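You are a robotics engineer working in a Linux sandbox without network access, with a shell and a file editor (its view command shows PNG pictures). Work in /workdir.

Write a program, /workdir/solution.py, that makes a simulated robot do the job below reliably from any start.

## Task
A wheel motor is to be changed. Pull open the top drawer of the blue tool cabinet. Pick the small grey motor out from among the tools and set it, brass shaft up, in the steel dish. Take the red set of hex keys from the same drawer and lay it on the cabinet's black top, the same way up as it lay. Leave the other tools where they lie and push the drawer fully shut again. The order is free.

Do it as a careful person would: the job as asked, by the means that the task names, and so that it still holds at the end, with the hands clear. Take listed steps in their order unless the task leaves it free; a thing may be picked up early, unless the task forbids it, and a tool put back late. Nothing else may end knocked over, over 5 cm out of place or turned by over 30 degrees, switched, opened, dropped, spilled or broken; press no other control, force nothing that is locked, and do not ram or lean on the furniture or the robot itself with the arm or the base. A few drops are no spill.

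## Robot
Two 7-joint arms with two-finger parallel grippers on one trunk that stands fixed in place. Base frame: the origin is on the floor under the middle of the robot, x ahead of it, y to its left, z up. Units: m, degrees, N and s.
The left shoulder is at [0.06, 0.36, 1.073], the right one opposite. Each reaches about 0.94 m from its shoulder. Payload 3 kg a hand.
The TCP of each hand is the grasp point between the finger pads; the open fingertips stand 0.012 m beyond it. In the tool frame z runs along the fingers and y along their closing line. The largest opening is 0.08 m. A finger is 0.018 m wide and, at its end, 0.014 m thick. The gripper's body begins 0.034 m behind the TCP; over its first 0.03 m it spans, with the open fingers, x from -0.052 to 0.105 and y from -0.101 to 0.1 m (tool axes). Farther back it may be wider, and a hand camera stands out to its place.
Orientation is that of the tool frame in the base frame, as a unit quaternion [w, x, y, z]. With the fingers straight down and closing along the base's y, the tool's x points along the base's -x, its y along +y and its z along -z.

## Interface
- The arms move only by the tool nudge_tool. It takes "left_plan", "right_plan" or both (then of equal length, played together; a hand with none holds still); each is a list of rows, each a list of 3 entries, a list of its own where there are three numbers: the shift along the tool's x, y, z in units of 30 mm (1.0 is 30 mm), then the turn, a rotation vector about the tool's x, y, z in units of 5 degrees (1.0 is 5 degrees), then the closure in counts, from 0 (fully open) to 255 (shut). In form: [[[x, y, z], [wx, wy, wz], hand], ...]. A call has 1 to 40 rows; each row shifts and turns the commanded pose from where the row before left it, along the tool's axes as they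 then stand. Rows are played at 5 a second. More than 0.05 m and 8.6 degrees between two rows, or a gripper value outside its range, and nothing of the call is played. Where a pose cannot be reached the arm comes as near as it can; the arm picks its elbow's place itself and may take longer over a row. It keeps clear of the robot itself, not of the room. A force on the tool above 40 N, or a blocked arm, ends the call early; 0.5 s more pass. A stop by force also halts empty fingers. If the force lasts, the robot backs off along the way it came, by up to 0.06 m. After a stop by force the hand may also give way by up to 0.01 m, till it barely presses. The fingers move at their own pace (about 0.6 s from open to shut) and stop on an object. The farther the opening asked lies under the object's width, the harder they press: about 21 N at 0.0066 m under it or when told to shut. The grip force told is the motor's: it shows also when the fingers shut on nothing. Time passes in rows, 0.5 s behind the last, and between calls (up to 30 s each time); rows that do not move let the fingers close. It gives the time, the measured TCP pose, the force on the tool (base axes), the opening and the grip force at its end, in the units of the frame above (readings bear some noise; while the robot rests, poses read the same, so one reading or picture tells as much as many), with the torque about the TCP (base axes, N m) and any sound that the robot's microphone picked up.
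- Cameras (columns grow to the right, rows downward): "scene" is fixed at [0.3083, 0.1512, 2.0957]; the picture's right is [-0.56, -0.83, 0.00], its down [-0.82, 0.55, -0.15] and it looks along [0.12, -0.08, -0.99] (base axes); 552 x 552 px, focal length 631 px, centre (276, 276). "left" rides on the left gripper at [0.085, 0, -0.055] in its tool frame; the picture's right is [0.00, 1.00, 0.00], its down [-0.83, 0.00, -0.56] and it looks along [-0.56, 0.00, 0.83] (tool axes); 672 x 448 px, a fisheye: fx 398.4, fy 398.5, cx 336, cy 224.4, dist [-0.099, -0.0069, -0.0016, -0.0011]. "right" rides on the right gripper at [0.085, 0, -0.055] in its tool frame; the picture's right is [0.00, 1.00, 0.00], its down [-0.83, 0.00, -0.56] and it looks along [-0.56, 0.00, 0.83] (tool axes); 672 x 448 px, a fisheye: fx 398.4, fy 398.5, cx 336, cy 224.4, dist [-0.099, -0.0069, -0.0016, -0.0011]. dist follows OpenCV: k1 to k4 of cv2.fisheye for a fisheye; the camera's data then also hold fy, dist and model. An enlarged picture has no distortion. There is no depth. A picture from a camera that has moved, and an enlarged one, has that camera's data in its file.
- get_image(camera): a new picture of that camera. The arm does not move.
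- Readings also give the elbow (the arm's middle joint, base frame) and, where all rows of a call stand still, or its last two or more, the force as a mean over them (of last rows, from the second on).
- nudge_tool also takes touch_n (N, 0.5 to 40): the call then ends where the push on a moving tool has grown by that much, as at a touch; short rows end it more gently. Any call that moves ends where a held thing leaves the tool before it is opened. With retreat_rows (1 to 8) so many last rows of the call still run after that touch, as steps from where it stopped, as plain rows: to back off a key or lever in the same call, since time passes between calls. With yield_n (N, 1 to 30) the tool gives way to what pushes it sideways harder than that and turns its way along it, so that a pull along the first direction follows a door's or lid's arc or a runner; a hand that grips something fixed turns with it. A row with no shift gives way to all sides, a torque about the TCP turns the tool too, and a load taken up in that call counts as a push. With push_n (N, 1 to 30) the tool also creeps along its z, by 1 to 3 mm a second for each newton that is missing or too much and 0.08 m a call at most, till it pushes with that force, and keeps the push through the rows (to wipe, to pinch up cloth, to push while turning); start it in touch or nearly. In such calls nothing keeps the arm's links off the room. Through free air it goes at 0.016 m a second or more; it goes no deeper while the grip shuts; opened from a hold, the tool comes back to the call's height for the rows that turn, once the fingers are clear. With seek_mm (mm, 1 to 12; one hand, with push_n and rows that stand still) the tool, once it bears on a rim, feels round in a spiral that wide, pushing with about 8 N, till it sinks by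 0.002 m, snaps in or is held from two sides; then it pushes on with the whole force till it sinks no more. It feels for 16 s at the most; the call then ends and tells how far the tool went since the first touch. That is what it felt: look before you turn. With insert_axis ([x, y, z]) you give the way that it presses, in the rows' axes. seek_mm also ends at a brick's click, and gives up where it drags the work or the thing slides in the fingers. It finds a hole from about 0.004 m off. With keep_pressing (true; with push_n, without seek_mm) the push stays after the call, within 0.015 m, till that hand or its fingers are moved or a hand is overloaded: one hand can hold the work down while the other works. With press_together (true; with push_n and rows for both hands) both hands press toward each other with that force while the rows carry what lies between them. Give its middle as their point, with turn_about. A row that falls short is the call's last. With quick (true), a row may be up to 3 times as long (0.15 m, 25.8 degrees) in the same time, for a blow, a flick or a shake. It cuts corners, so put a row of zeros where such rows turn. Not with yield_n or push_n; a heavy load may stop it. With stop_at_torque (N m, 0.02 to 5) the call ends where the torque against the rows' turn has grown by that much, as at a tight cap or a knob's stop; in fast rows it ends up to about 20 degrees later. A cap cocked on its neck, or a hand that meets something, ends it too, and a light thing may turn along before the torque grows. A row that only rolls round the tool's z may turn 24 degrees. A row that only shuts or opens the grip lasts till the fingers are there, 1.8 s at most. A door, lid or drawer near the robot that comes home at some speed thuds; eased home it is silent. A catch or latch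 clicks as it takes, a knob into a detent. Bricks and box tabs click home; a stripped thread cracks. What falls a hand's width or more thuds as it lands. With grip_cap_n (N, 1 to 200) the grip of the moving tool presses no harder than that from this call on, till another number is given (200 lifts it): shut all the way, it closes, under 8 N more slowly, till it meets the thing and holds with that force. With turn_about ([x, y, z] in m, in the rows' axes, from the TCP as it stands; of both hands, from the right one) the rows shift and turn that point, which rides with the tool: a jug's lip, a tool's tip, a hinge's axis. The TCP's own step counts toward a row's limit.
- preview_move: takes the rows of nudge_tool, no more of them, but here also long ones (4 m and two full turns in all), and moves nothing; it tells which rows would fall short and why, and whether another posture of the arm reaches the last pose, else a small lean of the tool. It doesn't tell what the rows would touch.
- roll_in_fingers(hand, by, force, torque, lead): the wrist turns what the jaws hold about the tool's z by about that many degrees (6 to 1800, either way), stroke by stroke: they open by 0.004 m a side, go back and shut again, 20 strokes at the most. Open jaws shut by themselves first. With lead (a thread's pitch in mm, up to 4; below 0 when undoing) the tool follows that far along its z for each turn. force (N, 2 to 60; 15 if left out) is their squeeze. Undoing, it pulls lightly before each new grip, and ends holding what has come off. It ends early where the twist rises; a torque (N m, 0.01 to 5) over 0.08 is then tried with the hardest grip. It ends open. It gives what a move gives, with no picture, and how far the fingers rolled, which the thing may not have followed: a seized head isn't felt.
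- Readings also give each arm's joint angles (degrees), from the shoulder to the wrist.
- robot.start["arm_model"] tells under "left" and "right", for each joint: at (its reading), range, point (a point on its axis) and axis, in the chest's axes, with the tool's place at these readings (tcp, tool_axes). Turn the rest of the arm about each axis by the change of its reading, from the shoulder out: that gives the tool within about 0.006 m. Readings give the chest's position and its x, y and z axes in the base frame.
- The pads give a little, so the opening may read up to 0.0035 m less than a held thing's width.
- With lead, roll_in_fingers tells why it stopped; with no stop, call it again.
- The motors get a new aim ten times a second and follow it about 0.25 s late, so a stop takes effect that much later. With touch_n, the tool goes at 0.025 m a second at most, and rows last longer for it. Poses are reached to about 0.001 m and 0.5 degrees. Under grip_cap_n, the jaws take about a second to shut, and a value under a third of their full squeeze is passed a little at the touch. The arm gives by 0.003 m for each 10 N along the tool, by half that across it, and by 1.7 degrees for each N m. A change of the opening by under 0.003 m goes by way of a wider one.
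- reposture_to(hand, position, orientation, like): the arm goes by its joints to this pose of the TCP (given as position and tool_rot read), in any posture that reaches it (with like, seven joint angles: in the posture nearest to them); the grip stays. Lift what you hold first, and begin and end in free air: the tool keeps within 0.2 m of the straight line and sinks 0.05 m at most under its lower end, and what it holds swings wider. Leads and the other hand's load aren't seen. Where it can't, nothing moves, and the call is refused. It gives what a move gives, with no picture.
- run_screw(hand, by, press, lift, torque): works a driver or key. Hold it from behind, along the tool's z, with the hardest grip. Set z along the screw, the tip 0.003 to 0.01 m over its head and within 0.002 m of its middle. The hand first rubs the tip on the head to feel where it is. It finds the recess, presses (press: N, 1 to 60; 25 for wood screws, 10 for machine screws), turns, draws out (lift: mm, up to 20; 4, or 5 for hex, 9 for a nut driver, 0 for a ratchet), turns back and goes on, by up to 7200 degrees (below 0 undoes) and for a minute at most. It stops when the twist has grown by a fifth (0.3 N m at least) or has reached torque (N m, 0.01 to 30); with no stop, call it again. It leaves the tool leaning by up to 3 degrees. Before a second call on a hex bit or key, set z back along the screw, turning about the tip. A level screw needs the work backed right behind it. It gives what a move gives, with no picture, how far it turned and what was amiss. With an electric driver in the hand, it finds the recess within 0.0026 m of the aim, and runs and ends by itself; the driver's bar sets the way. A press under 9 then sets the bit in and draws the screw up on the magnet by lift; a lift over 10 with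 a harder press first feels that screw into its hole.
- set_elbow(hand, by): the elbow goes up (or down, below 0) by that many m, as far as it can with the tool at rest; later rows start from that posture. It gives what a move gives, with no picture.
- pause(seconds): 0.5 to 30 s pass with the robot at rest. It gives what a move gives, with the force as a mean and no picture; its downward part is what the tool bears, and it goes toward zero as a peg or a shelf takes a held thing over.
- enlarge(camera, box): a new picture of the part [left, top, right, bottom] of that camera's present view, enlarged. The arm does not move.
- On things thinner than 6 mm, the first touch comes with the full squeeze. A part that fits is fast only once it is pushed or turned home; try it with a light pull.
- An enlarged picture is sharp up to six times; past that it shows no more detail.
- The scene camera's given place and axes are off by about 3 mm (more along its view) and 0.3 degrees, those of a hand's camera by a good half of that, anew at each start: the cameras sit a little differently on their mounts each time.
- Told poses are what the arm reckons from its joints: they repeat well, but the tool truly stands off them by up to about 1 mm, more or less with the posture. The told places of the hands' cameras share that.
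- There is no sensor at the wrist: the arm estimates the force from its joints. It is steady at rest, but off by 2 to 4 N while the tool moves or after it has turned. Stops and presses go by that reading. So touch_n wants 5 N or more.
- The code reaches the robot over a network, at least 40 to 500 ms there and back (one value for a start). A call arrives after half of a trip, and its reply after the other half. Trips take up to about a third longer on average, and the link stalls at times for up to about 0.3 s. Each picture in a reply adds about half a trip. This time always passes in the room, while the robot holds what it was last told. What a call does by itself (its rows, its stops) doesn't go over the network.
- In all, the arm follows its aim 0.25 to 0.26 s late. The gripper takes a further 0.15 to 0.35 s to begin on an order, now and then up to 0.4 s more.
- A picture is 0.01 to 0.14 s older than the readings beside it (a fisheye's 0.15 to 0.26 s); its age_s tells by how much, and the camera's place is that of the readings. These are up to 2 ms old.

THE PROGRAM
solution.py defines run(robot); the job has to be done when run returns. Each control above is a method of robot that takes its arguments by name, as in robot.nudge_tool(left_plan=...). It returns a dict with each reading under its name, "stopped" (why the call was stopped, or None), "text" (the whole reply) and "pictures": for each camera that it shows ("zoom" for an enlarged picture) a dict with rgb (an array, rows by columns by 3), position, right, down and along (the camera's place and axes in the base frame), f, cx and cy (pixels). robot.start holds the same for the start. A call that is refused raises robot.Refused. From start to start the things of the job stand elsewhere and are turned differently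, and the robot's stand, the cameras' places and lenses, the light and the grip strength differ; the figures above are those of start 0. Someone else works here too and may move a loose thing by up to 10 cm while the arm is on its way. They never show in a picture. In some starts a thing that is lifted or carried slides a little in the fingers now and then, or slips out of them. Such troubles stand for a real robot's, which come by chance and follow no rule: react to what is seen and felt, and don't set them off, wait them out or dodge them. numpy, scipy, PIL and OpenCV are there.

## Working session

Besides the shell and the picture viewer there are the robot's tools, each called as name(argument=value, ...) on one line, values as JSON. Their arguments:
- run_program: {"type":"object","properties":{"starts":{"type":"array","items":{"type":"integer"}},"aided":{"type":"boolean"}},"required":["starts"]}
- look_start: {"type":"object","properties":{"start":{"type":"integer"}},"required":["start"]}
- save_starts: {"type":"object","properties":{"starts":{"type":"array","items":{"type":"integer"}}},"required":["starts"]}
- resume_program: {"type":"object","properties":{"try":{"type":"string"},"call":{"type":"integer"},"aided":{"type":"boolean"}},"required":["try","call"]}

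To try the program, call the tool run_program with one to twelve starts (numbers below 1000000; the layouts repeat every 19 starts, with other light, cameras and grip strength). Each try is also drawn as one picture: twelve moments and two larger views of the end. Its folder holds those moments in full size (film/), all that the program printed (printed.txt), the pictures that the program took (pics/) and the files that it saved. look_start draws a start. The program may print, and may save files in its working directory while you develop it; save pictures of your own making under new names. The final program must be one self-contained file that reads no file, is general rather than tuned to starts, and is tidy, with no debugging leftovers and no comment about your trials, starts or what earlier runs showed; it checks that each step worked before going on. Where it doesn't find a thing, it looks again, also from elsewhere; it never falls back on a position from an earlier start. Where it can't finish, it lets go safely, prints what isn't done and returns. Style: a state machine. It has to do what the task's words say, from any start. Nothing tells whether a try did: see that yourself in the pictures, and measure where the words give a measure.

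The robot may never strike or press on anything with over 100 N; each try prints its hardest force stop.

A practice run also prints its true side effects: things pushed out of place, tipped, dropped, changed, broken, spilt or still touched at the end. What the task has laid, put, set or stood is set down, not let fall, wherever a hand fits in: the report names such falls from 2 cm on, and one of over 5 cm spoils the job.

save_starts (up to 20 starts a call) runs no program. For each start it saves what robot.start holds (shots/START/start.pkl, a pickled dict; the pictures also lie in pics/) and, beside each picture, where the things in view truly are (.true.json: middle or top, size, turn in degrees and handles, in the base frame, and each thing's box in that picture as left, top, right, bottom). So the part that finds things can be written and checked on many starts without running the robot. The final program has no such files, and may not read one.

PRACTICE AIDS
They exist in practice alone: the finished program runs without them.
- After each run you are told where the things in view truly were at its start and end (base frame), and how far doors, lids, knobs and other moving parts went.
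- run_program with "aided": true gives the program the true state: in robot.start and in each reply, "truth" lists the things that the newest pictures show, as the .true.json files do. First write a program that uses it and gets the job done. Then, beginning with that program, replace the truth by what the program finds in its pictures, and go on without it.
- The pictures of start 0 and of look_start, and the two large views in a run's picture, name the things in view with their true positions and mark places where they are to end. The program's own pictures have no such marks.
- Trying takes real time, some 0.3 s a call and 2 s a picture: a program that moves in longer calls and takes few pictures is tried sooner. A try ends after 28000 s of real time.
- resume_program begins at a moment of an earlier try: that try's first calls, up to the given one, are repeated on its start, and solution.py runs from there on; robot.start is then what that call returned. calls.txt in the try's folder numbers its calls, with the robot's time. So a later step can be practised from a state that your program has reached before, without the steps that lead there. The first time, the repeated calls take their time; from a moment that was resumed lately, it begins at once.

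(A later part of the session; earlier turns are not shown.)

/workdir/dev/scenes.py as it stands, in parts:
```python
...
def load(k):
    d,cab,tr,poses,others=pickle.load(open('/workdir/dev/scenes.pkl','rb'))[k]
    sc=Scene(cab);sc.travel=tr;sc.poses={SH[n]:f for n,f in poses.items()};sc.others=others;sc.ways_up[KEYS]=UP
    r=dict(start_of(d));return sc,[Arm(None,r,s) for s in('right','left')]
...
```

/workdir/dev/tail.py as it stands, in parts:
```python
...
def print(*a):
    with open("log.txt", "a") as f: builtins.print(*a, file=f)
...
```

```bash
cd /workdir && cat src/h_job.py
```

```text
# ---------------------------------------------------------------- the job

# Where the hand goes to look (u, v toward its own side, z, lean): round by round, twice
# over the open drawer and once over the top.
OUTLOOKS = ((((-0.15, -0.04, 1.20, -20), (-0.15, 0.14, 1.20, -20)), (-0.03, 0.06, 1.25, 15)),
            (((-0.08, 0.18, 1.13, 35), (-0.08, -0.08, 1.13, 35)), (0.05, -0.10, 1.20, 30)),
            (((-0.10, -0.12, 1.13, 0), (-0.10, 0.20, 1.13, 0)), (0.03, 0.20, 1.20, 35)))


class State(Enum):
    FIND_CABINET = auto()
    FEEL_HANDLE = auto()
    SLIDE_DRAWER = auto()
    SURVEY = auto()
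    CHOOSE = auto()
    DRAG_FREE = auto()
    INSPECT = auto()
    TAKE = auto()
    CARRY = auto()
    ALIGN = auto()
    SET_DOWN = auto()
    PUT_BACK = auto()
    SHUT_DRAWER = auto()
    RECOVER = auto()
    FINISH = auto()


class Job:
    """Each state is the method of its name; it checks its own work and returns the next state."""

    def __init__(self, robot):
        self.robot = robot
        readings = dict(robot.start)
        self.arms = [Arm(robot, readings, side) for side in ("right", "left")]
        self.arm = self.arms[0]     # the one at work; the other is parked
        self.scene = None
        self.sure = False           # whether the last survey left no doubt
        self.wanted_travel = PULL   # of the drawer
        self.part = self.grasp = self.place = self.drag = None
        self.gripped = False        # whether the fingers were last shut on the part
        self.laid = set()           # parts that were set down, and did not fall, where they are
        self.failed_grasps = []
        self.failed_state = None
        self.tries = Counter()

    def run(self):
        state = State.FIND_CABINET
        while state is not None:
            self.tries[state] += 1
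            try:
                state = getattr(self, state.name.lower())()
            except (Trouble, self.robot.Refused) as trouble:
                print(f"{state.name}: {trouble}")
                if state is not State.RECOVER:
                    self.failed_state = state
                state = State.RECOVER if self.tries[State.RECOVER] < 25 else State.FINISH

    @property
    def holding(self):
        return self.gripped and self.arm.opening > 0.002

    @property
    def drawer_is_shut(self):
        return self.scene.travel < 0.003

    @property
    def drawer_is_out(self):
        return self.scene.travel > PULL - 0.01

    def is_waiting(self, part):
        """Whether to take the part; one that has slipped into its place is set down anew if it can be had."""
        settled = self.scene.is_placed(part) and (part in self.laid or len(self.failed_grasps) >= 2)
        return part in self.scene.poses and not settled and self.tries[part] < 12

    def ways_to_get(self, part):
        """The best grasp of the part and, if that is a poor one, the ways to drag it first."""
        grasp = choose_grasp(self.arms, part, self.scene, self.failed_grasps)
        if grasp is not None:
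            yield grasp
        if (grasp is None or grasp.cost > 2 * DETOUR) and self.tries[State.DRAG_FREE] < 8:
            yield from drags(self.arms, part, self.scene, self.failed_grasps)

    def better_travel(self, parts):
        """How far out the drawer should be for taking these parts, or None if it may stay.

        Eased in, it makes their way shorter, and what falls under the top's edge can be drawn out
        again. It comes right out if a part is in doubt or out of reach."""
        slides = self.tries[State.SLIDE_DRAWER]
        spare = self.scene.spare_travel(parts) if parts and self.sure else -PULL
        if spare > 0.04 and slides < 7:
            return self.scene.travel - spare
        return PULL if spare < -0.03 and slides < 12 and not self.drawer_is_out else None

    # ---- shared moves

    def park(self, arm):
        arm.move(pose(arm.shoulder + [0.22, 0.30 * arm.outward, 0.2], hand_rotation(55 * arm.outward, 0)))
        arm.untwist()

    def stand_ready(self, arm):
        """Bring this hand, fingers down, before the robot, and the other out of its way."""
        if arm is not self.arm:
            self.park(self.arm)
            self.arm = arm
        arm.move(pose([0.45, 0.12 * arm.outward, 1.2], FINGERS_DOWN))
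        arm.untwist(tolerance=12)

    def come_down_to(self, goal, height):
        """Go over a pose at that height or more, then down to it."""
        over = at_height(goal, max(goal[2, 3], height))
        self.arm.move(*way_round(self.arm, over, self.scene, self.scene.relief()), goal)

    def withdraw(self):
        """Straight up, back from over the top if need be, and up again."""
        arm = self.arm
        goals = [at_height(arm.aim, max(arm.aim[2, 3], CLEAR_Z))]
        u = self.scene.local(arm.aim[:3, 3])[0]
        goals.append(at_height(shifted(goals[0], -max(u, 0) * self.scene.cabinet[:3, 0]), max(arm.aim[2, 3], HIGH_Z)))
        arm.move(goals[0], arm.within_reach(goals[1]), step=STEADY)
        arm.untwist()

    def overlook(self, u, v, z, lean):
        """Take a picture from high over the cabinet."""
        arm = self.arm
        arm.closure = 0
        arm.move(arm.within_reach(self.scene.cabinet @ pose([u, v * arm.outward, z], hand_rotation(0, lean))))
        return arm.look()

    def at_handle(self, u, z=LIP_Z):
        """The right hand level before the handle's lip, one finger above the other."""
        v = np.clip(self.scene.local([0.0, HANDLE_LANE_Y, 0.0])[1], -0.2, 0.2)
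        return self.scene.cabinet @ pose([u, v, z], turn("y", -85) @ hand_rotation(90, 0))

    def go_before_handle(self, opening):
        self.stand_ready(self.arms[0])
        self.arm.grip(opening)
        u = -self.scene.travel - 0.035
        self.arm.move(self.at_handle(-0.06, HIGH_Z), self.at_handle(u, 1.08))
        self.arm.move(self.at_handle(u), step=STEADY)

    def leave_handle(self):
        u = max(self.scene.local(self.arm.aim[:3, 3])[0] - 0.035, -PULL - 0.035)
        self.arm.move(self.at_handle(u, self.arm.aim[2, 3]), step=GENTLE)
        self.arm.move(self.at_handle(u, 1.08), self.at_handle(-0.06, HIGH_Z))
        self.stand_ready(self.arm)

    def fingertip_u(self):
        """Where the shut fingertips were when they felt a touch; the hand has given way since."""
        return self.scene.local(carry(self.arm.pose, (FINGERTIP + GIVE) * UP))[0]

    def check_hold(self):
        if not self.holding:
            raise Trouble(f"the {self.part.name} is not in the hand")

    def let_go(self):
        arm = self.arm
        arm.grip(arm.opening + 0.012)
        self.gripped = False
        top = carry(arm.aim @ self.grasp.hold, self.part.corners)[:, 2].max()
        arm.move(at_height(arm.aim, top + 0.035), step=GENTLE)
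        self.withdraw()

    # ---- states

    def find_cabinet(self):
        self.park(self.arms[1])
        for x, y in ((0.50, 0.06), (0.40, -0.08), (0.40, 0.18), (0.58, -0.05)):
            self.arm.move(pose([x, y, 1.27], hand_rotation(0, 5)))
            cabinet = find_cabinet(self.arm.look())
            if cabinet is not None:
                self.scene = Scene(cabinet)
                return State.FEEL_HANDLE
        return State.FINISH

    def feel_handle(self):
        """Touch the shut drawer, to know exactly where shut is."""
        self.go_before_handle(0.0)
        if not self.arm.feel(self.at_handle(0.005), force=7, step=0.0015):
            raise Trouble("the handle is not where it was seen")
        self.scene.cabinet = self.scene.cabinet @ pose([self.fingertip_u(), 0, 0])
        self.arm.move(self.at_handle(-0.035), step=GENTLE)
        return State.SLIDE_DRAWER

    def slide_drawer(self):
        """Take the handle and bring the drawer out as far as is wanted."""
        arm, travel = self.arms[0], self.scene.travel
        if not near(arm.aim, self.at_handle(-travel), 0.05, 5):
            self.go_before_handle(0.06)
        arm.grip(0.06)
        arm.move(self.at_handle(0.003 - travel), step=0.012)
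        arm.grip(0.0)
        if abs(arm.opening - LIP_HEIGHT) > 0.006:
            raise Trouble("the fingers did not get the handle")
        start, self.scene.travel = self.fingertip_u() + travel, PULL
        arm.move(self.at_handle(0.003 - self.wanted_travel), step=0.012)
        if abs(arm.opening - LIP_HEIGHT) > 0.006:
            raise Trouble("the handle slipped from the fingers")
        self.scene.travel = start - self.fingertip_u()
        arm.grip(0.06)
        self.leave_handle()
        return State.SURVEY

    def survey(self):
        """Find everything afresh, from more sides as long as there is any doubt."""
        top_views, tray_views = [], []
        for over_tray, over_top in OUTLOOKS:
            tray_views += [self.overlook(*outlook) for outlook in over_tray if not self.drawer_is_shut]
            top_views.append(self.overlook(*over_top))
            self.sure = self.scene.survey(top_views, tray_views)
            if self.sure or not (self.drawer_is_out or self.drawer_is_shut):
                break
        return State.CHOOSE

    def choose(self):
        """Go on with a part (the deeper one, if it is about as easy to get at) or with the drawer."""
        scene = self.scene
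        waiting = [part for part in (MOTOR, KEYS) if self.is_waiting(part)]
        options = [(part, way) for part in waiting for way in self.ways_to_get(part)]
        if not options and (self.drawer_is_out or all(map(scene.is_placed, (MOTOR, KEYS)))):
            self.wanted_travel = 0.0
        travel = self.better_travel(waiting if options else []) if self.wanted_travel else None
        if travel is not None:
            self.wanted_travel = travel
            return State.SLIDE_DRAWER
        if not options:
            return State.FINISH if self.drawer_is_shut or self.tries[State.SHUT_DRAWER] >= 6 else State.SHUT_DRAWER
        self.part, way = min(options, key=lambda one: one[1].cost - 20 * scene.local(scene.poses[one[0]][:3, 3])[0])
        if isinstance(way, Drag):
            self.drag = way
            return State.DRAG_FREE
        self.grasp = way
        self.tries[self.part] += 1
        return State.INSPECT

    def drag_free(self):
        """Draw the part into the open; the survey tells what came of it."""
        arm, tool = self.drag.arm, self.drag.tool
        self.stand_ready(arm)
        arm.grip(0.0)
        self.failed_grasps.append(tool)
        self.come_down_to(shifted(tool, 0.06 * UP), 1.1)
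        if not arm.feel(shifted(tool, -0.008 * UP)) or abs(arm.pose[2, 3] - tool[2, 3]) > 0.004:
            raise Trouble(f"the fingers did not come down on the {self.part.name}")
        arm.move(shifted(arm.aim, -0.002 * UP), step=CREEP)
        if not arm.feel(shifted(arm.aim, self.drag.stroke), force=12, step=0.004):
            self.failed_grasps.clear()
        self.withdraw()
        return State.SURVEY

    def inspect(self):
        """Look at the part from close by, and settle the grasp by that picture."""
        scene, part = self.scene, self.part
        if self.grasp.arm is not self.arm:
            self.stand_ready(self.grasp.arm)
        viewpoint = choose_viewpoint(self.arm, scene.poses[part][:3, 3], self.grasp.tool, scene.relief())
        self.come_down_to(viewpoint, 1.1)
        frame = scene.resight(part, self.arm.look(), 0.015, 15)
        if frame is None:
            raise Trouble(f"the {part.name} is no longer there")
        scene.poses[part] = frame
        scene.ways_up.setdefault(part, scene.way_up(part))
        grasp = choose_grasp([self.arm], part, scene, self.failed_grasps)
        self.grasp = grasp or self.grasp
        return State.TAKE

    def take(self):
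        arm, scene, part, grasp = self.arm, self.scene, self.part, self.grasp
        self.failed_grasps.append(grasp.tool)
        self.come_down_to(shifted(grasp.tool, 0.075 * UP), 1.02)
        if scene.resight(part, arm.look(), 0.008, 10) is None:
            raise Trouble(f"the {part.name} is no longer there")
        arm.grip(grasp.opening)
        arm.feel(grasp.tool, step=0.004)
        if not near(arm.pose, grasp.tool, min(0.004 * len(self.failed_grasps) ** 2, 0.02), 3):
            raise Trouble(f"something is in the way to the {part.name}")
        self.laid.discard(part)
        arm.grip(0.0)
        for _ in range(4):
            if arm.opening > grasp.width + 0.001:  # held askew: each new grip turns it more into line
                arm.grip(arm.opening + 0.005)
                arm.grip(0.0)
        width = arm.opening
        if not grasp.width / 2 < width < grasp.width + 0.005:
            arm.grip(grasp.opening)
            raise Trouble(f"the fingers did not close on the {part.name}")
        self.gripped = True
        self.failed_grasps.clear()
        self.tries[State.ALIGN] = 0
        arm.move(shifted(arm.aim, 0.02 * UP), step=GENTLE)
        self.check_hold()
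        if arm.opening < min(width, grasp.width) - 0.008:
            raise Trouble(f"the {part.name} is barely held")
        us, _, zs = scene.local(carry(scene.poses[part], part.corners)).T
        overhung = us.max() + 0.015 - CASE_U[0]
        if overhung > 0 and zs.min() < WALL_Z:
            grasp.tool = shifted(grasp.tool, -overhung * scene.cabinet[:3, 0])
            arm.move(shifted(grasp.tool, 0.03 * UP), step=GENTLE)
        return State.CARRY

    def carry(self):
        arm, scene, part = self.arm, self.scene, self.part
        relief = scene.relief(without=part)
        self.place = choose_place(self.grasp, part, arm.aim, scene, relief)
        if self.place is None:
            raise Trouble(f"there is no way to set the {part.name} down")
        arm.move(*route(arm, arm.aim, self.place.hover, scene, relief))
        self.check_hold()
        return State.ALIGN

    def align(self):
        """Over the place, see how the key set sits in the fingers, or where the dish is now."""
        arm, scene, part, grasp = self.arm, self.scene, self.part, self.grasp
        if self.tries[State.ALIGN] > 4:
            raise Trouble(f"the {part.name} cannot be set down there")
        if part is KEYS:
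            grasp.hold = fit_held(part, arm.look(), arm.pose, grasp.hold)
        elif self.place.final and not scene.sight_dish([arm.look(carry(grasp.hold, part.corners))]):
            raise Trouble("the dish is no longer there")
        self.check_hold()
        self.place = choose_place(grasp, part, arm.aim, scene, scene.relief(without=part))
        return State.SET_DOWN if self.place and near(self.place.hover, arm.aim, 0.025, 35) else State.CARRY

    def set_down(self):
        """Lower the part until it touches, and let go only if that is at the right height."""
        arm, tool = self.arm, self.place.tool
        arm.move(self.place.hover, step=STEADY)
        touched = arm.feel(shifted(tool, -0.02 * UP), step=0.0035)
        self.check_hold()
        sunk = 0.016 if arm.opening > self.grasp.width - 0.008 else 0.04  # in the fingers, at the most
        if not touched or arm.pose[2, 3] > tool[2, 3] + sunk:
            arm.move(self.place.hover, step=STEADY)
            return State.ALIGN
        if self.place.final:
            self.laid.add(self.part)
        self.let_go()
        return State.SURVEY

    def put_back(self):
        """Set the held part down where it was taken."""
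        arm, tool = self.arm, self.grasp.tool
        if not near(at_height(arm.aim, tool[2, 3]), tool, 0.005, 5):
            clear = at_height(arm.aim, max(arm.aim[2, 3], CLEAR_Z))
            arm.move(*route(arm, tool, clear, self.scene, self.scene.relief(without=self.part))[::-1])
        arm.feel(shifted(tool, -0.004 * UP), step=0.0035)
        self.let_go()
        return State.SURVEY

    def shut_drawer(self):
        self.go_before_handle(0.0)
        arm = self.arm
        if not arm.feel(self.at_handle(-0.06), force=15, step=0.01):
            arm.feel(self.at_handle(0.0), force=22)
        self.scene.travel = -self.fingertip_u()
        self.leave_handle()
        return State.SURVEY if self.tries[State.SURVEY] else State.FEEL_HANDLE

    def recover(self):
        """Get the hand free and empty, then take the job up again where that makes sense."""
        arm, failed = self.arm, self.failed_state
        if failed is State.FIND_CABINET:
            return State.FIND_CABINET
        if failed in (State.FEEL_HANDLE, State.SLIDE_DRAWER, State.SHUT_DRAWER):
            arm.grip(0.06)
            if arm.aim[2, 2] > -0.3:
                self.leave_handle()
            return {State.FEEL_HANDLE: State.FIND_CABINET, State.SLIDE_DRAWER: State.SHUT_DRAWER,
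                    State.SHUT_DRAWER: State.CHOOSE}[failed]
        arm.rest()
        if self.holding and failed is not State.PUT_BACK:
            return State.PUT_BACK
        if self.holding:
            arm.feel(at_height(arm.aim, TRAY_Z), step=0.004)
            self.let_go()
        self.gripped = False
        self.withdraw()
        return State.SURVEY

    def finish(self):
        scene = self.scene
        with suppress(Trouble, self.robot.Refused):
            if self.holding:
                self.arm.feel(at_height(self.arm.aim, TRAY_Z), step=0.004)
                self.let_go()
            if self.arm.aim[2, 3] > CLEAR_Z:
                self.park(self.arm)
        if scene is None:
            print("Not done: the cabinet was not found.")
            return
        for done, what in ((scene.is_placed(MOTOR), "the motor does not stand shaft up in the dish"),
                           (scene.is_placed(KEYS), "the hex key set does not lie right way up on the top"),
                           (self.drawer_is_shut, "the drawer is not shut")):
            if not done:
                print(f"Not done: {what}.")
        for part in (MOTOR, KEYS):
            if scene.is_placed(part) and part not in self.laid:
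                print(f"Not done: the {part.name} slipped into its place and could not be set down anew.")


def run(robot):
    Job(robot).run()
```

```bash
cd /workdir && cat runs/033_start21/printed.txt | cut -c1-160 | head -60; cat dev/tail.py | head -120
```

```text
# ======== development harness
import pickle, time, traceback
np.set_printoptions(precision=3, suppress=True, linewidth=200)
NAMES = {"dish": "weighing dish", "motor": "spare wheel motor", "hex key set": "hex key set", "tape measure": "tape measure", "pliers": "pliers"}
TRUTH = {}
import builtins
def print(*a):
    with open("log.txt", "a") as f: builtins.print(*a, file=f)
class Proxy:
    def __init__(s, robot):
        s._r = robot; s.Refused = robot.Refused; s.n = 0
        s.start = {k: v for k, v in robot.start.items() if k != "truth"}
        s.last = {k: v for k, v in s.start.items() if k != "pictures"}; s.note(robot.start)
        pickle.dump(dict(robot.start), open("start.pkl", "wb"))
    def note(s, r):
        for t in r.get("truth") or []:
            old = TRUTH.get(t["name"]); TRUTH[t["name"]] = t
            if t["name"] in ("weighing dish", "spare wheel motor", "hex key set") and old and (np.linalg.norm(np.subtract(old["centre"], t["centre"])) > 0.0025 or abs(old["tilt"] - t["tilt"]) > 2):
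                rel = ""
                for h in ("left", "right"):
                    w, x, y, z = s.last[h + "_tool_rot"]; R = Rotation.from_quat([x, y, z, w]).as_matrix()
                    d = (np.array(t["centre"]) - s.last[h + "_position"]) @ R
                    if np.linalg.norm(d) < 0.05: rel = "in hand %s" % np.round(d * 1000)
                print("        TRUE", t["name"][:7], t["centre"], "yaw", t["yaw"], "tilt", t["tilt"], rel or "FROM %s" % old["centre"])
    def __getattr__(s, name):
        f = getattr(s._r, name)
        def call(**k):
            r = f(**k); s.n += 1
            s.last.update({a: b for a, b in r.items() if a not in ("pictures", "truth", "text")})
            if name in ("get_image", "enlarge"):
                print("    #%d" % s.n, name, k)
                pickle.dump(dict(r, readings=dict(s.last), known=dict(TRUTH)), open("p%03d.pkl" % s.n, "wb"))
            elif name == "pause": pass
            elif name == "preview_move":
                print("    #%d" % s.n, name, r["text"][:300])
            else:
                h = k.get("hand") or ("left" if "left_plan" in k else "right")
                w, x, y, z = r[h + "_tool_rot"]; R = Rotation.from_quat([x, y, z, w]).as_matrix()
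                print("    #%d %.0fs %s %s n%d%s" % (s.n, r["time_s"], name[:5], h[0], len(k.get(h + "_plan", [])), " T%g" % k["touch_n"] if "touch_n" in k else ""),
                      r[h + "_position"], "ypr %.0f %.0f %.0f" % (wrapped(bearing(R[:, 1]) - 90), np.degrees(np.arcsin(-R[2, 0])), np.degrees(np.arcsin(R[2, 1]))),
                      "F", r[h + "_contact_force"], "op", r[h + "_opening"], r[h + "_grip_force"], "J", [int(round(a)) for a in r[h + "_joint angles"]],
                      ("STOP " + r["stopped"][:200]) if r["stopped"] else "", [(a, b) for a, b in r.items() if "sound" in a or "heard" in a] or "")
            extra = [l for l in r["text"].split("\n") if ("short" in l or "near as" in l or "reach" in l)]
            if extra: print("NOTE", " / ".join(extra)[:250])
            s.note(r)
            return {a: b for a, b in r.items() if a != "truth"}
        return call

def errs(scene):
    out = []
    for shape, frame in scene.poses.items():
        if shape is PLIERS: continue
        t = TRUTH.get(NAMES[shape.name])
        if t: out.append("%s %s %.0f t%.0f/%d" % (shape.name[:4], np.round((frame[:2, 3] - t["centre"][:2]) * 1000), 0 if shape is DISH else wrapped(bearing(frame[:3, 0]) - t["yaw"]), tilt(frame), t["tilt"]))
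        else: out.append("%s at %s t%.0f" % (shape.name[:4], frame[:3, 3], tilt(frame)))
    return " | ".join(out)

def traced(name):
    f = getattr(Job, name)
    def g(self):
        print("==", name); t0 = time.process_time()
        r = f(self)
        if name in ("survey", "inspect", "align"): print("  seen:", errs(self.scene), "cpu %.1f" % (time.process_time() - t0))
        if name in ("choose", "inspect") and self.grasp: print("  grasp:", self.part and self.part.name, self.grasp.arm.side, "cost %.1f" % self.grasp.cost, self.grasp.tool[:3, 3], "w", self.grasp.width, "op %.3f" % self.grasp.opening, "hold", self.grasp.hold[:3, 3])
        if name in ("carry", "align") and self.place: print("  place:", self.place.tool[:3, 3], "cost %.1f" % self.place.cost)
        if name in ("find_cabinet", "feel_handle", "slide_drawer", "survey", "shut_drawer") and "top tool cabinet drawer" in TRUTH:
            d = TRUTH["top tool cabinet drawer"]
            print("  cabinet err", np.round((self.scene.cabinet[:2, 3] - d["handles"][0][:2] - [d["now"], 0]) * 1000, 1), "yaw %.2f" % bearing(self.scene.cabinet[:3, 0]), "travel %.4f" % self.scene.travel, d["now"])
        return r
    setattr(Job, name, g)
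for _s in State: traced(_s.name.lower())
_resight = settle_level
def run(robot):
    try:
        Job(Proxy(robot)).run()
    except Exception:
        print("CRASH", traceback.format_exc()); builtins.print("CRASH")
```

```bash
cd /workdir && cat dev/drop.py; cat dev/b.sh; tail -60 runs/033_start21/log.txt | cut -c1-200 | head -70
```

```text
# ---- dev only: lose each part once as it crosses the cabinet's edge
_carry = Job.carry; DROPPED = set()
def carry_and_drop(job):
    if job.part in DROPPED: return _carry(job)
    DROPPED.add(job.part); rb = job.robot; real = rb.nudge_tool; key = job.arm.side + "_plan"
    rng = np.random.default_rng(int(rb.start["left_position"][0] * 1e4) + len(DROPPED)); at = rng.uniform(-0.03, 0.05); cur = [job.arm.aim]
    def nudge(**k):
        n = 0
        for row in k[key]:
            cur[0] = cur[0] @ pose(np.multiply(row[0], 0.03), turn_by(np.multiply(row[1], 5)))
            n += bool(n or job.scene.local(cur[0][:3, 3])[0] > at)
        if not n:
            r = real(**k)
            if r["stopped"]: del rb.nudge_tool
            return r
        del rb.nudge_tool
        print("TUMBLE: drop", job.part.name, "%.3f" % at)
        for row in k[key][-n:]: row[2] = int(255 * (1 - (job.arm.opening + 0.012) / 0.08))
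        real(**k)
        return real(**{key: [[[0, 0, 0], [0, 0, 0], 255]]})
    rb.nudge_tool = nudge
    return _carry(job)
Job.carry = carry_and_drop
#!/bin/bash
cd /workdir; python dev/brief.py "$@" | sed 's/find feel slid surv choo//; s/slid surv choo/S/g; s/insp take carr alig set_ surv choo/OK/g; s/the \(left\|right\) hand did not get there (stopped in row \([0-9]*\).*held thing.*/slip row \2/' | grep -v 'STOP stopped in row.*held thing' | grep -v 'SLID.*tilt 0 ' | cut -c1-150 | tr '\n' '~' | sed 's/~ \+/ /g' | tr '~' '\n' | head -60
== recover
    #596 1458s nudge l n2 [0.4638, -0.2156, 1.1315] ypr 107 -33 -2 F [1.2, 0.5, 0.0] op 0.0399 0.1 J [119, 64, -98, 100, 90, 74, 119]  
NOTE left hand out of reach, approached as far as the arm can: row 2 (row 2: joint 7 at its end (1 is at the shoulder); short by 0.019 m and 0.0 degrees)
    #598 1460s nudge l n1 [0.4633, -0.2162, 1.1341] ypr 106 -33 -1 F [0.5, -0.2, -1.3] op 0.0399 0.1 J [119, 62, -98, 100, 89, 73, 119]  
NOTE left hand out of reach, approached as far as the arm can: row 1 (row 1: joint 7 at its end (1 is at the shoulder); short by 0.015 m and 0.0 degrees)
RECOVER: the left hand did not get there (out of reach)
== recover
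    #601 1463s nudge l n2 [0.4628, -0.2162, 1.1376] ypr 106 -33 -1 F [0.4, 0.1, -1.0] op 0.0399 0.0 J [119, 62, -98, 100, 88, 74, 119]  
NOTE left hand out of reach, approached as far as the arm can: row 2 (row 2: joint 7 at its end (1 is at the shoulder); short by 0.013 m and 0.0 degrees)
    #603 1465s nudge l n1 [0.4624, -0.2166, 1.142] ypr 106 -33 -1 F [-0.4, 0.5, -2.4] op 0.0399 0.1 J [119, 61, -98, 100, 88, 74, 118]  
NOTE left hand out of reach, approached as far as the arm can: row 1 (row 1: joint 7 at its end (1 is at the shoulder); short by 0.009 m and 0.0 degrees)
RECOVER: the left hand did not get there (out of reach)
== recover
    #606 1468s nudge l n2 [0.4611, -0.2177, 1.1459] ypr 106 -33 -2 F [-0.3, 1.7, -1.6] op 0.0399 0.0 J [119, 61, -98, 100, 88, 74, 119]  
NOTE left hand out of reach, approached as far as the arm can: row 2 (row 2: joint 7 at its end (1 is at the shoulder); short by 0.004 m and 0.0 degrees)
== survey
    #607 1470s nudge l n32 [0.4612, -0.2177, 1.1458] ypr 105 -33 -2 F [-0.1, 1.0, -1.9] op 0.0798 0.0 J [119, 61, -98, 100, 88, 74, 118]  
NOTE left hand out of reach, approached as far as the arm can: row 1 (row 1: joint 7 at its end (1 is at the shoulder); short by 0.006 m and 8.0 degrees)
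    #609 1472s nudge l n32 [0.4612, -0.2177, 1.1458] ypr 105 -33 -2 F [0.0, 0.6, -1.8] op 0.0798 0.1 J [119, 61, -98, 100, 88, 74, 118]  
NOTE left hand out of reach, approached as far as the arm can: row 1 (row 1: joint 7 at its end (1 is at the shoulder); short by 0.006 m and 8.0 degrees)
SURVEY: the left hand did not get there (out of reach)
== recover
    #612 1476s nudge l n2 [0.4619, -0.2171, 1.1498] ypr 105 -33 -2 F [0.5, 0.5, -0.9] op 0.0798 0.1 J [119, 63, -100, 99, 89, 76, 118]  
== survey
    #613 1478s nudge l n32 [0.4608, -0.2176, 1.1499] ypr 105 -33 -2 F [0.5, 1.1, -1.0] op 0.0798 0.0 J [119, 65, -101, 99, 91, 77, 119]  
NOTE left hand out of reach, approached as far as the arm can: row 1 (row 1: joint 7 at its end (1 is at the shoulder); short by 0.006 m and 8.0 degrees)
    #615 1480s nudge l n32 [0.4604, -0.2166, 1.1493] ypr 106 -33 -2 F [-0.5, 0.4, -1.2] op 0.0798 0.1 J [120, 62, -99, 100, 88, 74, 119]  
NOTE left hand out of reach, approached as far as the arm can: row 1 (row 1: joint 7 at its end (1 is at the shoulder); short by 0.005 m and 8.0 degrees)
SURVEY: the left hand did not get there (out of reach)
== recover
    #618 1483s nudge l n2 [0.4607, -0.2166, 1.1494] ypr 106 -33 -2 F [0.0, 0.1, -1.1] op 0.0798 0.0 J [120, 62, -99, 100, 88, 74, 119]  
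== survey
    #619 1484s nudge l n32 [0.4607, -0.2166, 1.1494] ypr 106 -33 -2 F [-0.1, 0.0, -0.9] op 0.0798 0.0 J [120, 62, -99, 100, 88, 74, 119]  
NOTE left hand out of reach, approached as far as the arm can: row 1 (row 1: joint 7 at its end (1 is at the shoulder); short by 0.006 m and 8.0 degrees)
    #621 1486s nudge l n32 [0.4607, -0.2166, 1.1494] ypr 106 -33 -2 F [0.4, -0.2, -0.8] op 0.0798 0.0 J [120, 62, -99, 100, 88, 74, 119]  
NOTE left hand out of reach, approached as far as the arm can: row 1 (row 1: joint 7 at its end (1 is at the shoulder); short by 0.006 m and 8.0 degrees)
SURVEY: the left hand did not get there (out of reach)
== recover
    #624 1490s nudge l n2 [0.4607, -0.2166, 1.1507] ypr 106 -33 -2 F [-0.1, 1.1, -1.2] op 0.0798 0.1 J [119, 63, -100, 100, 89, 75, 119]  
== survey
    #625 1491s nudge l n32 [0.4606, -0.2166, 1.1505] ypr 106 -33 -2 F [-0.4, 1.7, -1.4] op 0.0798 0.0 J [119, 63, -100, 100, 89, 75, 119]  
NOTE left hand out of reach, approached as far as the arm can: row 1 (row 1: joint 7 at its end (1 is at the shoulder); short by 0.006 m and 8.0 degrees)
    #627 1493s nudge l n32 [0.4606, -0.2166, 1.1505] ypr 106 -33 -2 F [-0.4, 1.1, -1.5] op 0.0798 0.1 J [119, 63, -100, 100, 89, 75, 119]  
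NOTE left hand out of reach, approached as far as the arm can: row 1 (row 1: joint 7 at its end (1 is at the shoulder); short by 0.006 m and 8.0 degrees)
SURVEY: the left hand did not get there (out of reach)
== recover
    #630 1496s nudge l n2 [0.4606, -0.2166, 1.1505] ypr 106 -33 -2 F [-0.9, 1.5, -1.2] op 0.0798 0.1 J [119, 63, -100, 100, 89, 75, 119]  
== survey
    #631 1497s nudge l n32 [0.4606, -0.2166, 1.1505] ypr 106 -33 -2 F [-0.8, 1.6, -1.1] op 0.0798 0.0 J [119, 63, -100, 100, 89, 75, 119]  
NOTE left hand out of reach, approached as far as the arm can: row 1 (row 1: joint 7 at its end (1 is at the shoulder); short by 0.006 m and 8.0 degrees)
    #633 1499s nudge l n32 [0.4606, -0.2166, 1.1505] ypr 106 -33 -2 F [-1.0, 1.3, -1.3] op 0.0798 0.1 J [119, 63, -100, 100, 89, 75, 119]  
NOTE left hand out of reach, approached as far as the arm can: row 1 (row 1: joint 7 at its end (1 is at the shoulder); short by 0.006 m and 8.0 degrees)
SURVEY: the left hand did not get there (out of reach)
== finish
    #635 1501s nudge l n39 [0.4606, -0.2166, 1.1505] ypr 106 -33 -2 F [-0.7, 1.3, -1.4] op 0.0798 0.0 J [119, 63, -100, 100, 89, 75, 119]  
NOTE left hand out of reach, approached as far as the arm can: row 1 (row 1: joint 7 at its end (1 is at the shoulder); short by 0.023 m and 8.0 degrees)
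    #637 1503s nudge l n39 [0.4606, -0.2166, 1.1505] ypr 106 -33 -2 F [-0.7, 0.9, -1.2] op 0.0798 0.0 J [119, 63, -100, 100, 89, 75, 119]  
NOTE left hand out of reach, approached as far as the arm can: row 1 (row 1: joint 7 at its end (1 is at the shoulder); short by 0.023 m and 8.0 degrees)
Not done: the hex key set does not lie right way up on the top.
Not done: the drawer is not shut.
```

```bash
cd /workdir && grep -n "joint 7 at its end" runs/033_start21/log.txt | head -2 | cut -c1-100; n=$(grep -n "joint 7 at its end" runs/033_start21/log.txt | head -1 | cut -d: -f1); sed -n "$((n-22)),$((n+16))p" runs/033_start21/log.txt | cut -c1-190
```

```text
568:NOTE left hand out of reach, approached as far as the arm can: row 21 (row 21: joint 7 at its en
571:NOTE left hand out of reach, approached as far as the arm can: row 1 (row 1: joint 7 at its end 
    #508 get_image {'camera': 'left'}
    #509 1319s nudge l n5 [0.6289, 0.1945, 1.1993] ypr 0 35 0 F [-1.8, -0.6, -0.6] op 0.0801 0.1 J [-5, -12, 22, 124, -10, 34, 24]  
    #511 get_image {'camera': 'left'}
  seen: dish [ 3. -2.] 0 t0/0 | hex  [ 2. -1.] -0 t90/90 | moto [ 3. -1.] 1 t0/0 | tape [1. 0.] 1 t0/1 cpu 37.0
  cabinet err [-0.3 -4.4] yaw -0.15 travel 0.3602 0.36
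== choose
  grasp: hex key set left cost 2.3 [ 0.441 -0.192  0.874] w 0.028 op 0.043 hold [ 0.012  0.    -0.002]
== inspect
    #512 1346s nudge l n13 [0.4869, -0.192, 1.0374] ypr -0 -22 0 F [-0.4, 0.3, -1.4] op 0.0801 0.0 J [27, 46, 35, 62, -6, 92, 56]  
    #514 get_image {'camera': 'left'}
  seen: dish [ 3. -2.] 0 t0/0 | hex  [ 2. -0.] 1 t90/90 | moto [ 3. -1.] 1 t0/0 | tape [1. 0.] 1 t0/1 cpu 1.0
  grasp: hex key set left cost 2.5 [ 0.441 -0.191  0.874] w 0.028 op 0.043 hold [ 0.012  0.    -0.002]
== take
    #515 1351s nudge l n9 [0.44, -0.1907, 0.9485] ypr 3 30 -0 F [-1.3, -1.0, 0.0] op 0.0801 0.0 J [39, 26, 23, 107, -54, 46, 99]  
    #517 get_image {'camera': 'left'}
    #518 1354s nudge l n1 [0.4401, -0.1906, 0.9488] ypr 3 30 -0 F [-0.7, -0.5, 0.5] op 0.043 0.1 J [39, 26, 23, 107, -53, 46, 99]  
    #519 1359s nudge l n19 T6 [0.4415, -0.1911, 0.8753] ypr 3 30 0 F [-1.8, 0.6, -0.9] op 0.043 0.0 J [42, 34, 19, 106, -60, 42, 105]  
    #520 1361s nudge l n1 [0.441, -0.1908, 0.8754] ypr 3 30 0 F [-1.8, 0.1, -1.7] op 0.028 40.7 J [42, 33, 19, 106, -60, 42, 106]  
    #521 1362s nudge l n4 [0.4407, -0.1912, 0.8952] ypr 3 30 0 F [-1.1, 0.9, -3.6] op 0.028 41.1 J [41, 31, 20, 107, -58, 44, 104]  
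        TRUE hex key [0.427, -0.191, 0.89] yaw -177.0 tilt 90 in hand [14.  1. -2.]
== carry
    #522 1367s nudge l n35 [0.4728, -0.2139, 1.0181] ypr 111 -30 0 F [-2.5, 0.3, -6.1] op 0.028 41.2 J [117, 59, -83, 104, 88, 60, 119]  
NOTE left hand out of reach, approached as far as the arm can: row 21 (row 21: joint 7 at its end (1 is at the shoulder); short by 0.002 m and 7.0 degrees)
        TRUE hex key [0.477, -0.224, 1.028] yaw -69.0 tilt 90 in hand [14. -0. -3.]
    #524 1369s nudge l n8 [0.4736, -0.2136, 1.0183] ypr 111 -30 0 F [-3.5, 0.1, -5.8] op 0.028 41.2 J [117, 60, -84, 104, 89, 60, 119]  
NOTE left hand out of reach, approached as far as the arm can: row 1 (row 1: joint 7 at its end (1 is at the shoulder); short by 0.032 m and 7.0 degrees)
CARRY: the left hand did not get there (out of reach)
== recover
== put_back
    #527 1373s nudge l n27 [0.4732, -0.2138, 1.0213] ypr 111 -30 0 F [-2.4, 0.7, -5.6] op 0.028 41.1 J [117, 62, -85, 104, 91, 62, 119]  
NOTE left hand out of reach, approached as far as the arm can: row 1 (row 1: joint 7 at its end (1 is at the shoulder); short by 0.034 m and 0.0 degrees)
        TRUE hex key [0.478, -0.224, 1.031] yaw -68.0 tilt 90 in hand [15. -1. -3.]
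    #529 1375s nudge l n33 [0.4734, -0.2137, 1.0212] ypr 111 -30 0 F [-2.0, 1.4, -5.9] op 0.028 40.9 J [117, 62, -85, 104, 91, 62, 119]  
NOTE left hand out of reach, approached as far as the arm can: row 1 (row 1: joint 7 at its end (1 is at the shoulder); short by 0.001 m and 8.0 degrees)
PUT_BACK: the left hand did not get there (out of reach)
== recover
    #532 1382s nudge l n22 T6 [0.4742, -0.2135, 0.9348] ypr 111 -30 0 F [0.4, -0.7, -0.5] op 0.028 41.0 J [114, 66, -77, 105, 98, 56, 114]  
        TRUE hex key [0.479, -0.224, 0.944] yaw -68.0 tilt 90 in hand [15. -1. -2.]
    #533 1385s nudge l n21 T6 [0.4744, -0.2139, 0.8968] ypr 111 -30 0 F [0.0, 1.4, 0.2] op 0.028 40.8 J [113, 68, -73, 105, 102, 54, 112] STOP stopped in row 12 (left hand): the force on the
```

```bash
cd /workdir && python - <<'E'
import pickle
s=pickle.load(open('runs/033_start21/start.pkl','rb'))
print(s['arm_model']['left']['range']); print(s['arm_model']['right']['range'])
E
cat dev/sub.py
```

```text
[[-164.0, 164.0], [-99.0, 99.0], [-164.0, 164.0], [6.0, 174.0], [-164.0, 164.0], [-33.0, 179.0], [-209.0, 119.0]]
[[-164.0, 164.0], [-99.0, 99.0], [-164.0, 164.0], [6.0, 174.0], [-164.0, 164.0], [-33.0, 179.0], [-209.0, 119.0]]
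def sub(path, old, new):
    path='/workdir/'+path
    s=open(path).read(); assert s.count(old)==1,(path,old,s.count(old)); open(path,'w').write(s.replace(old,new))
def between(path, a, b, new):
    path='/workdir/'+path
    s=open(path).read(); assert s.count(a)==1,(path,a,s.count(a)); i=s.index(a); j=s.index(b,i) if b else len(s)
    open(path,'w').write(s[:i]+new+s[j:])
```

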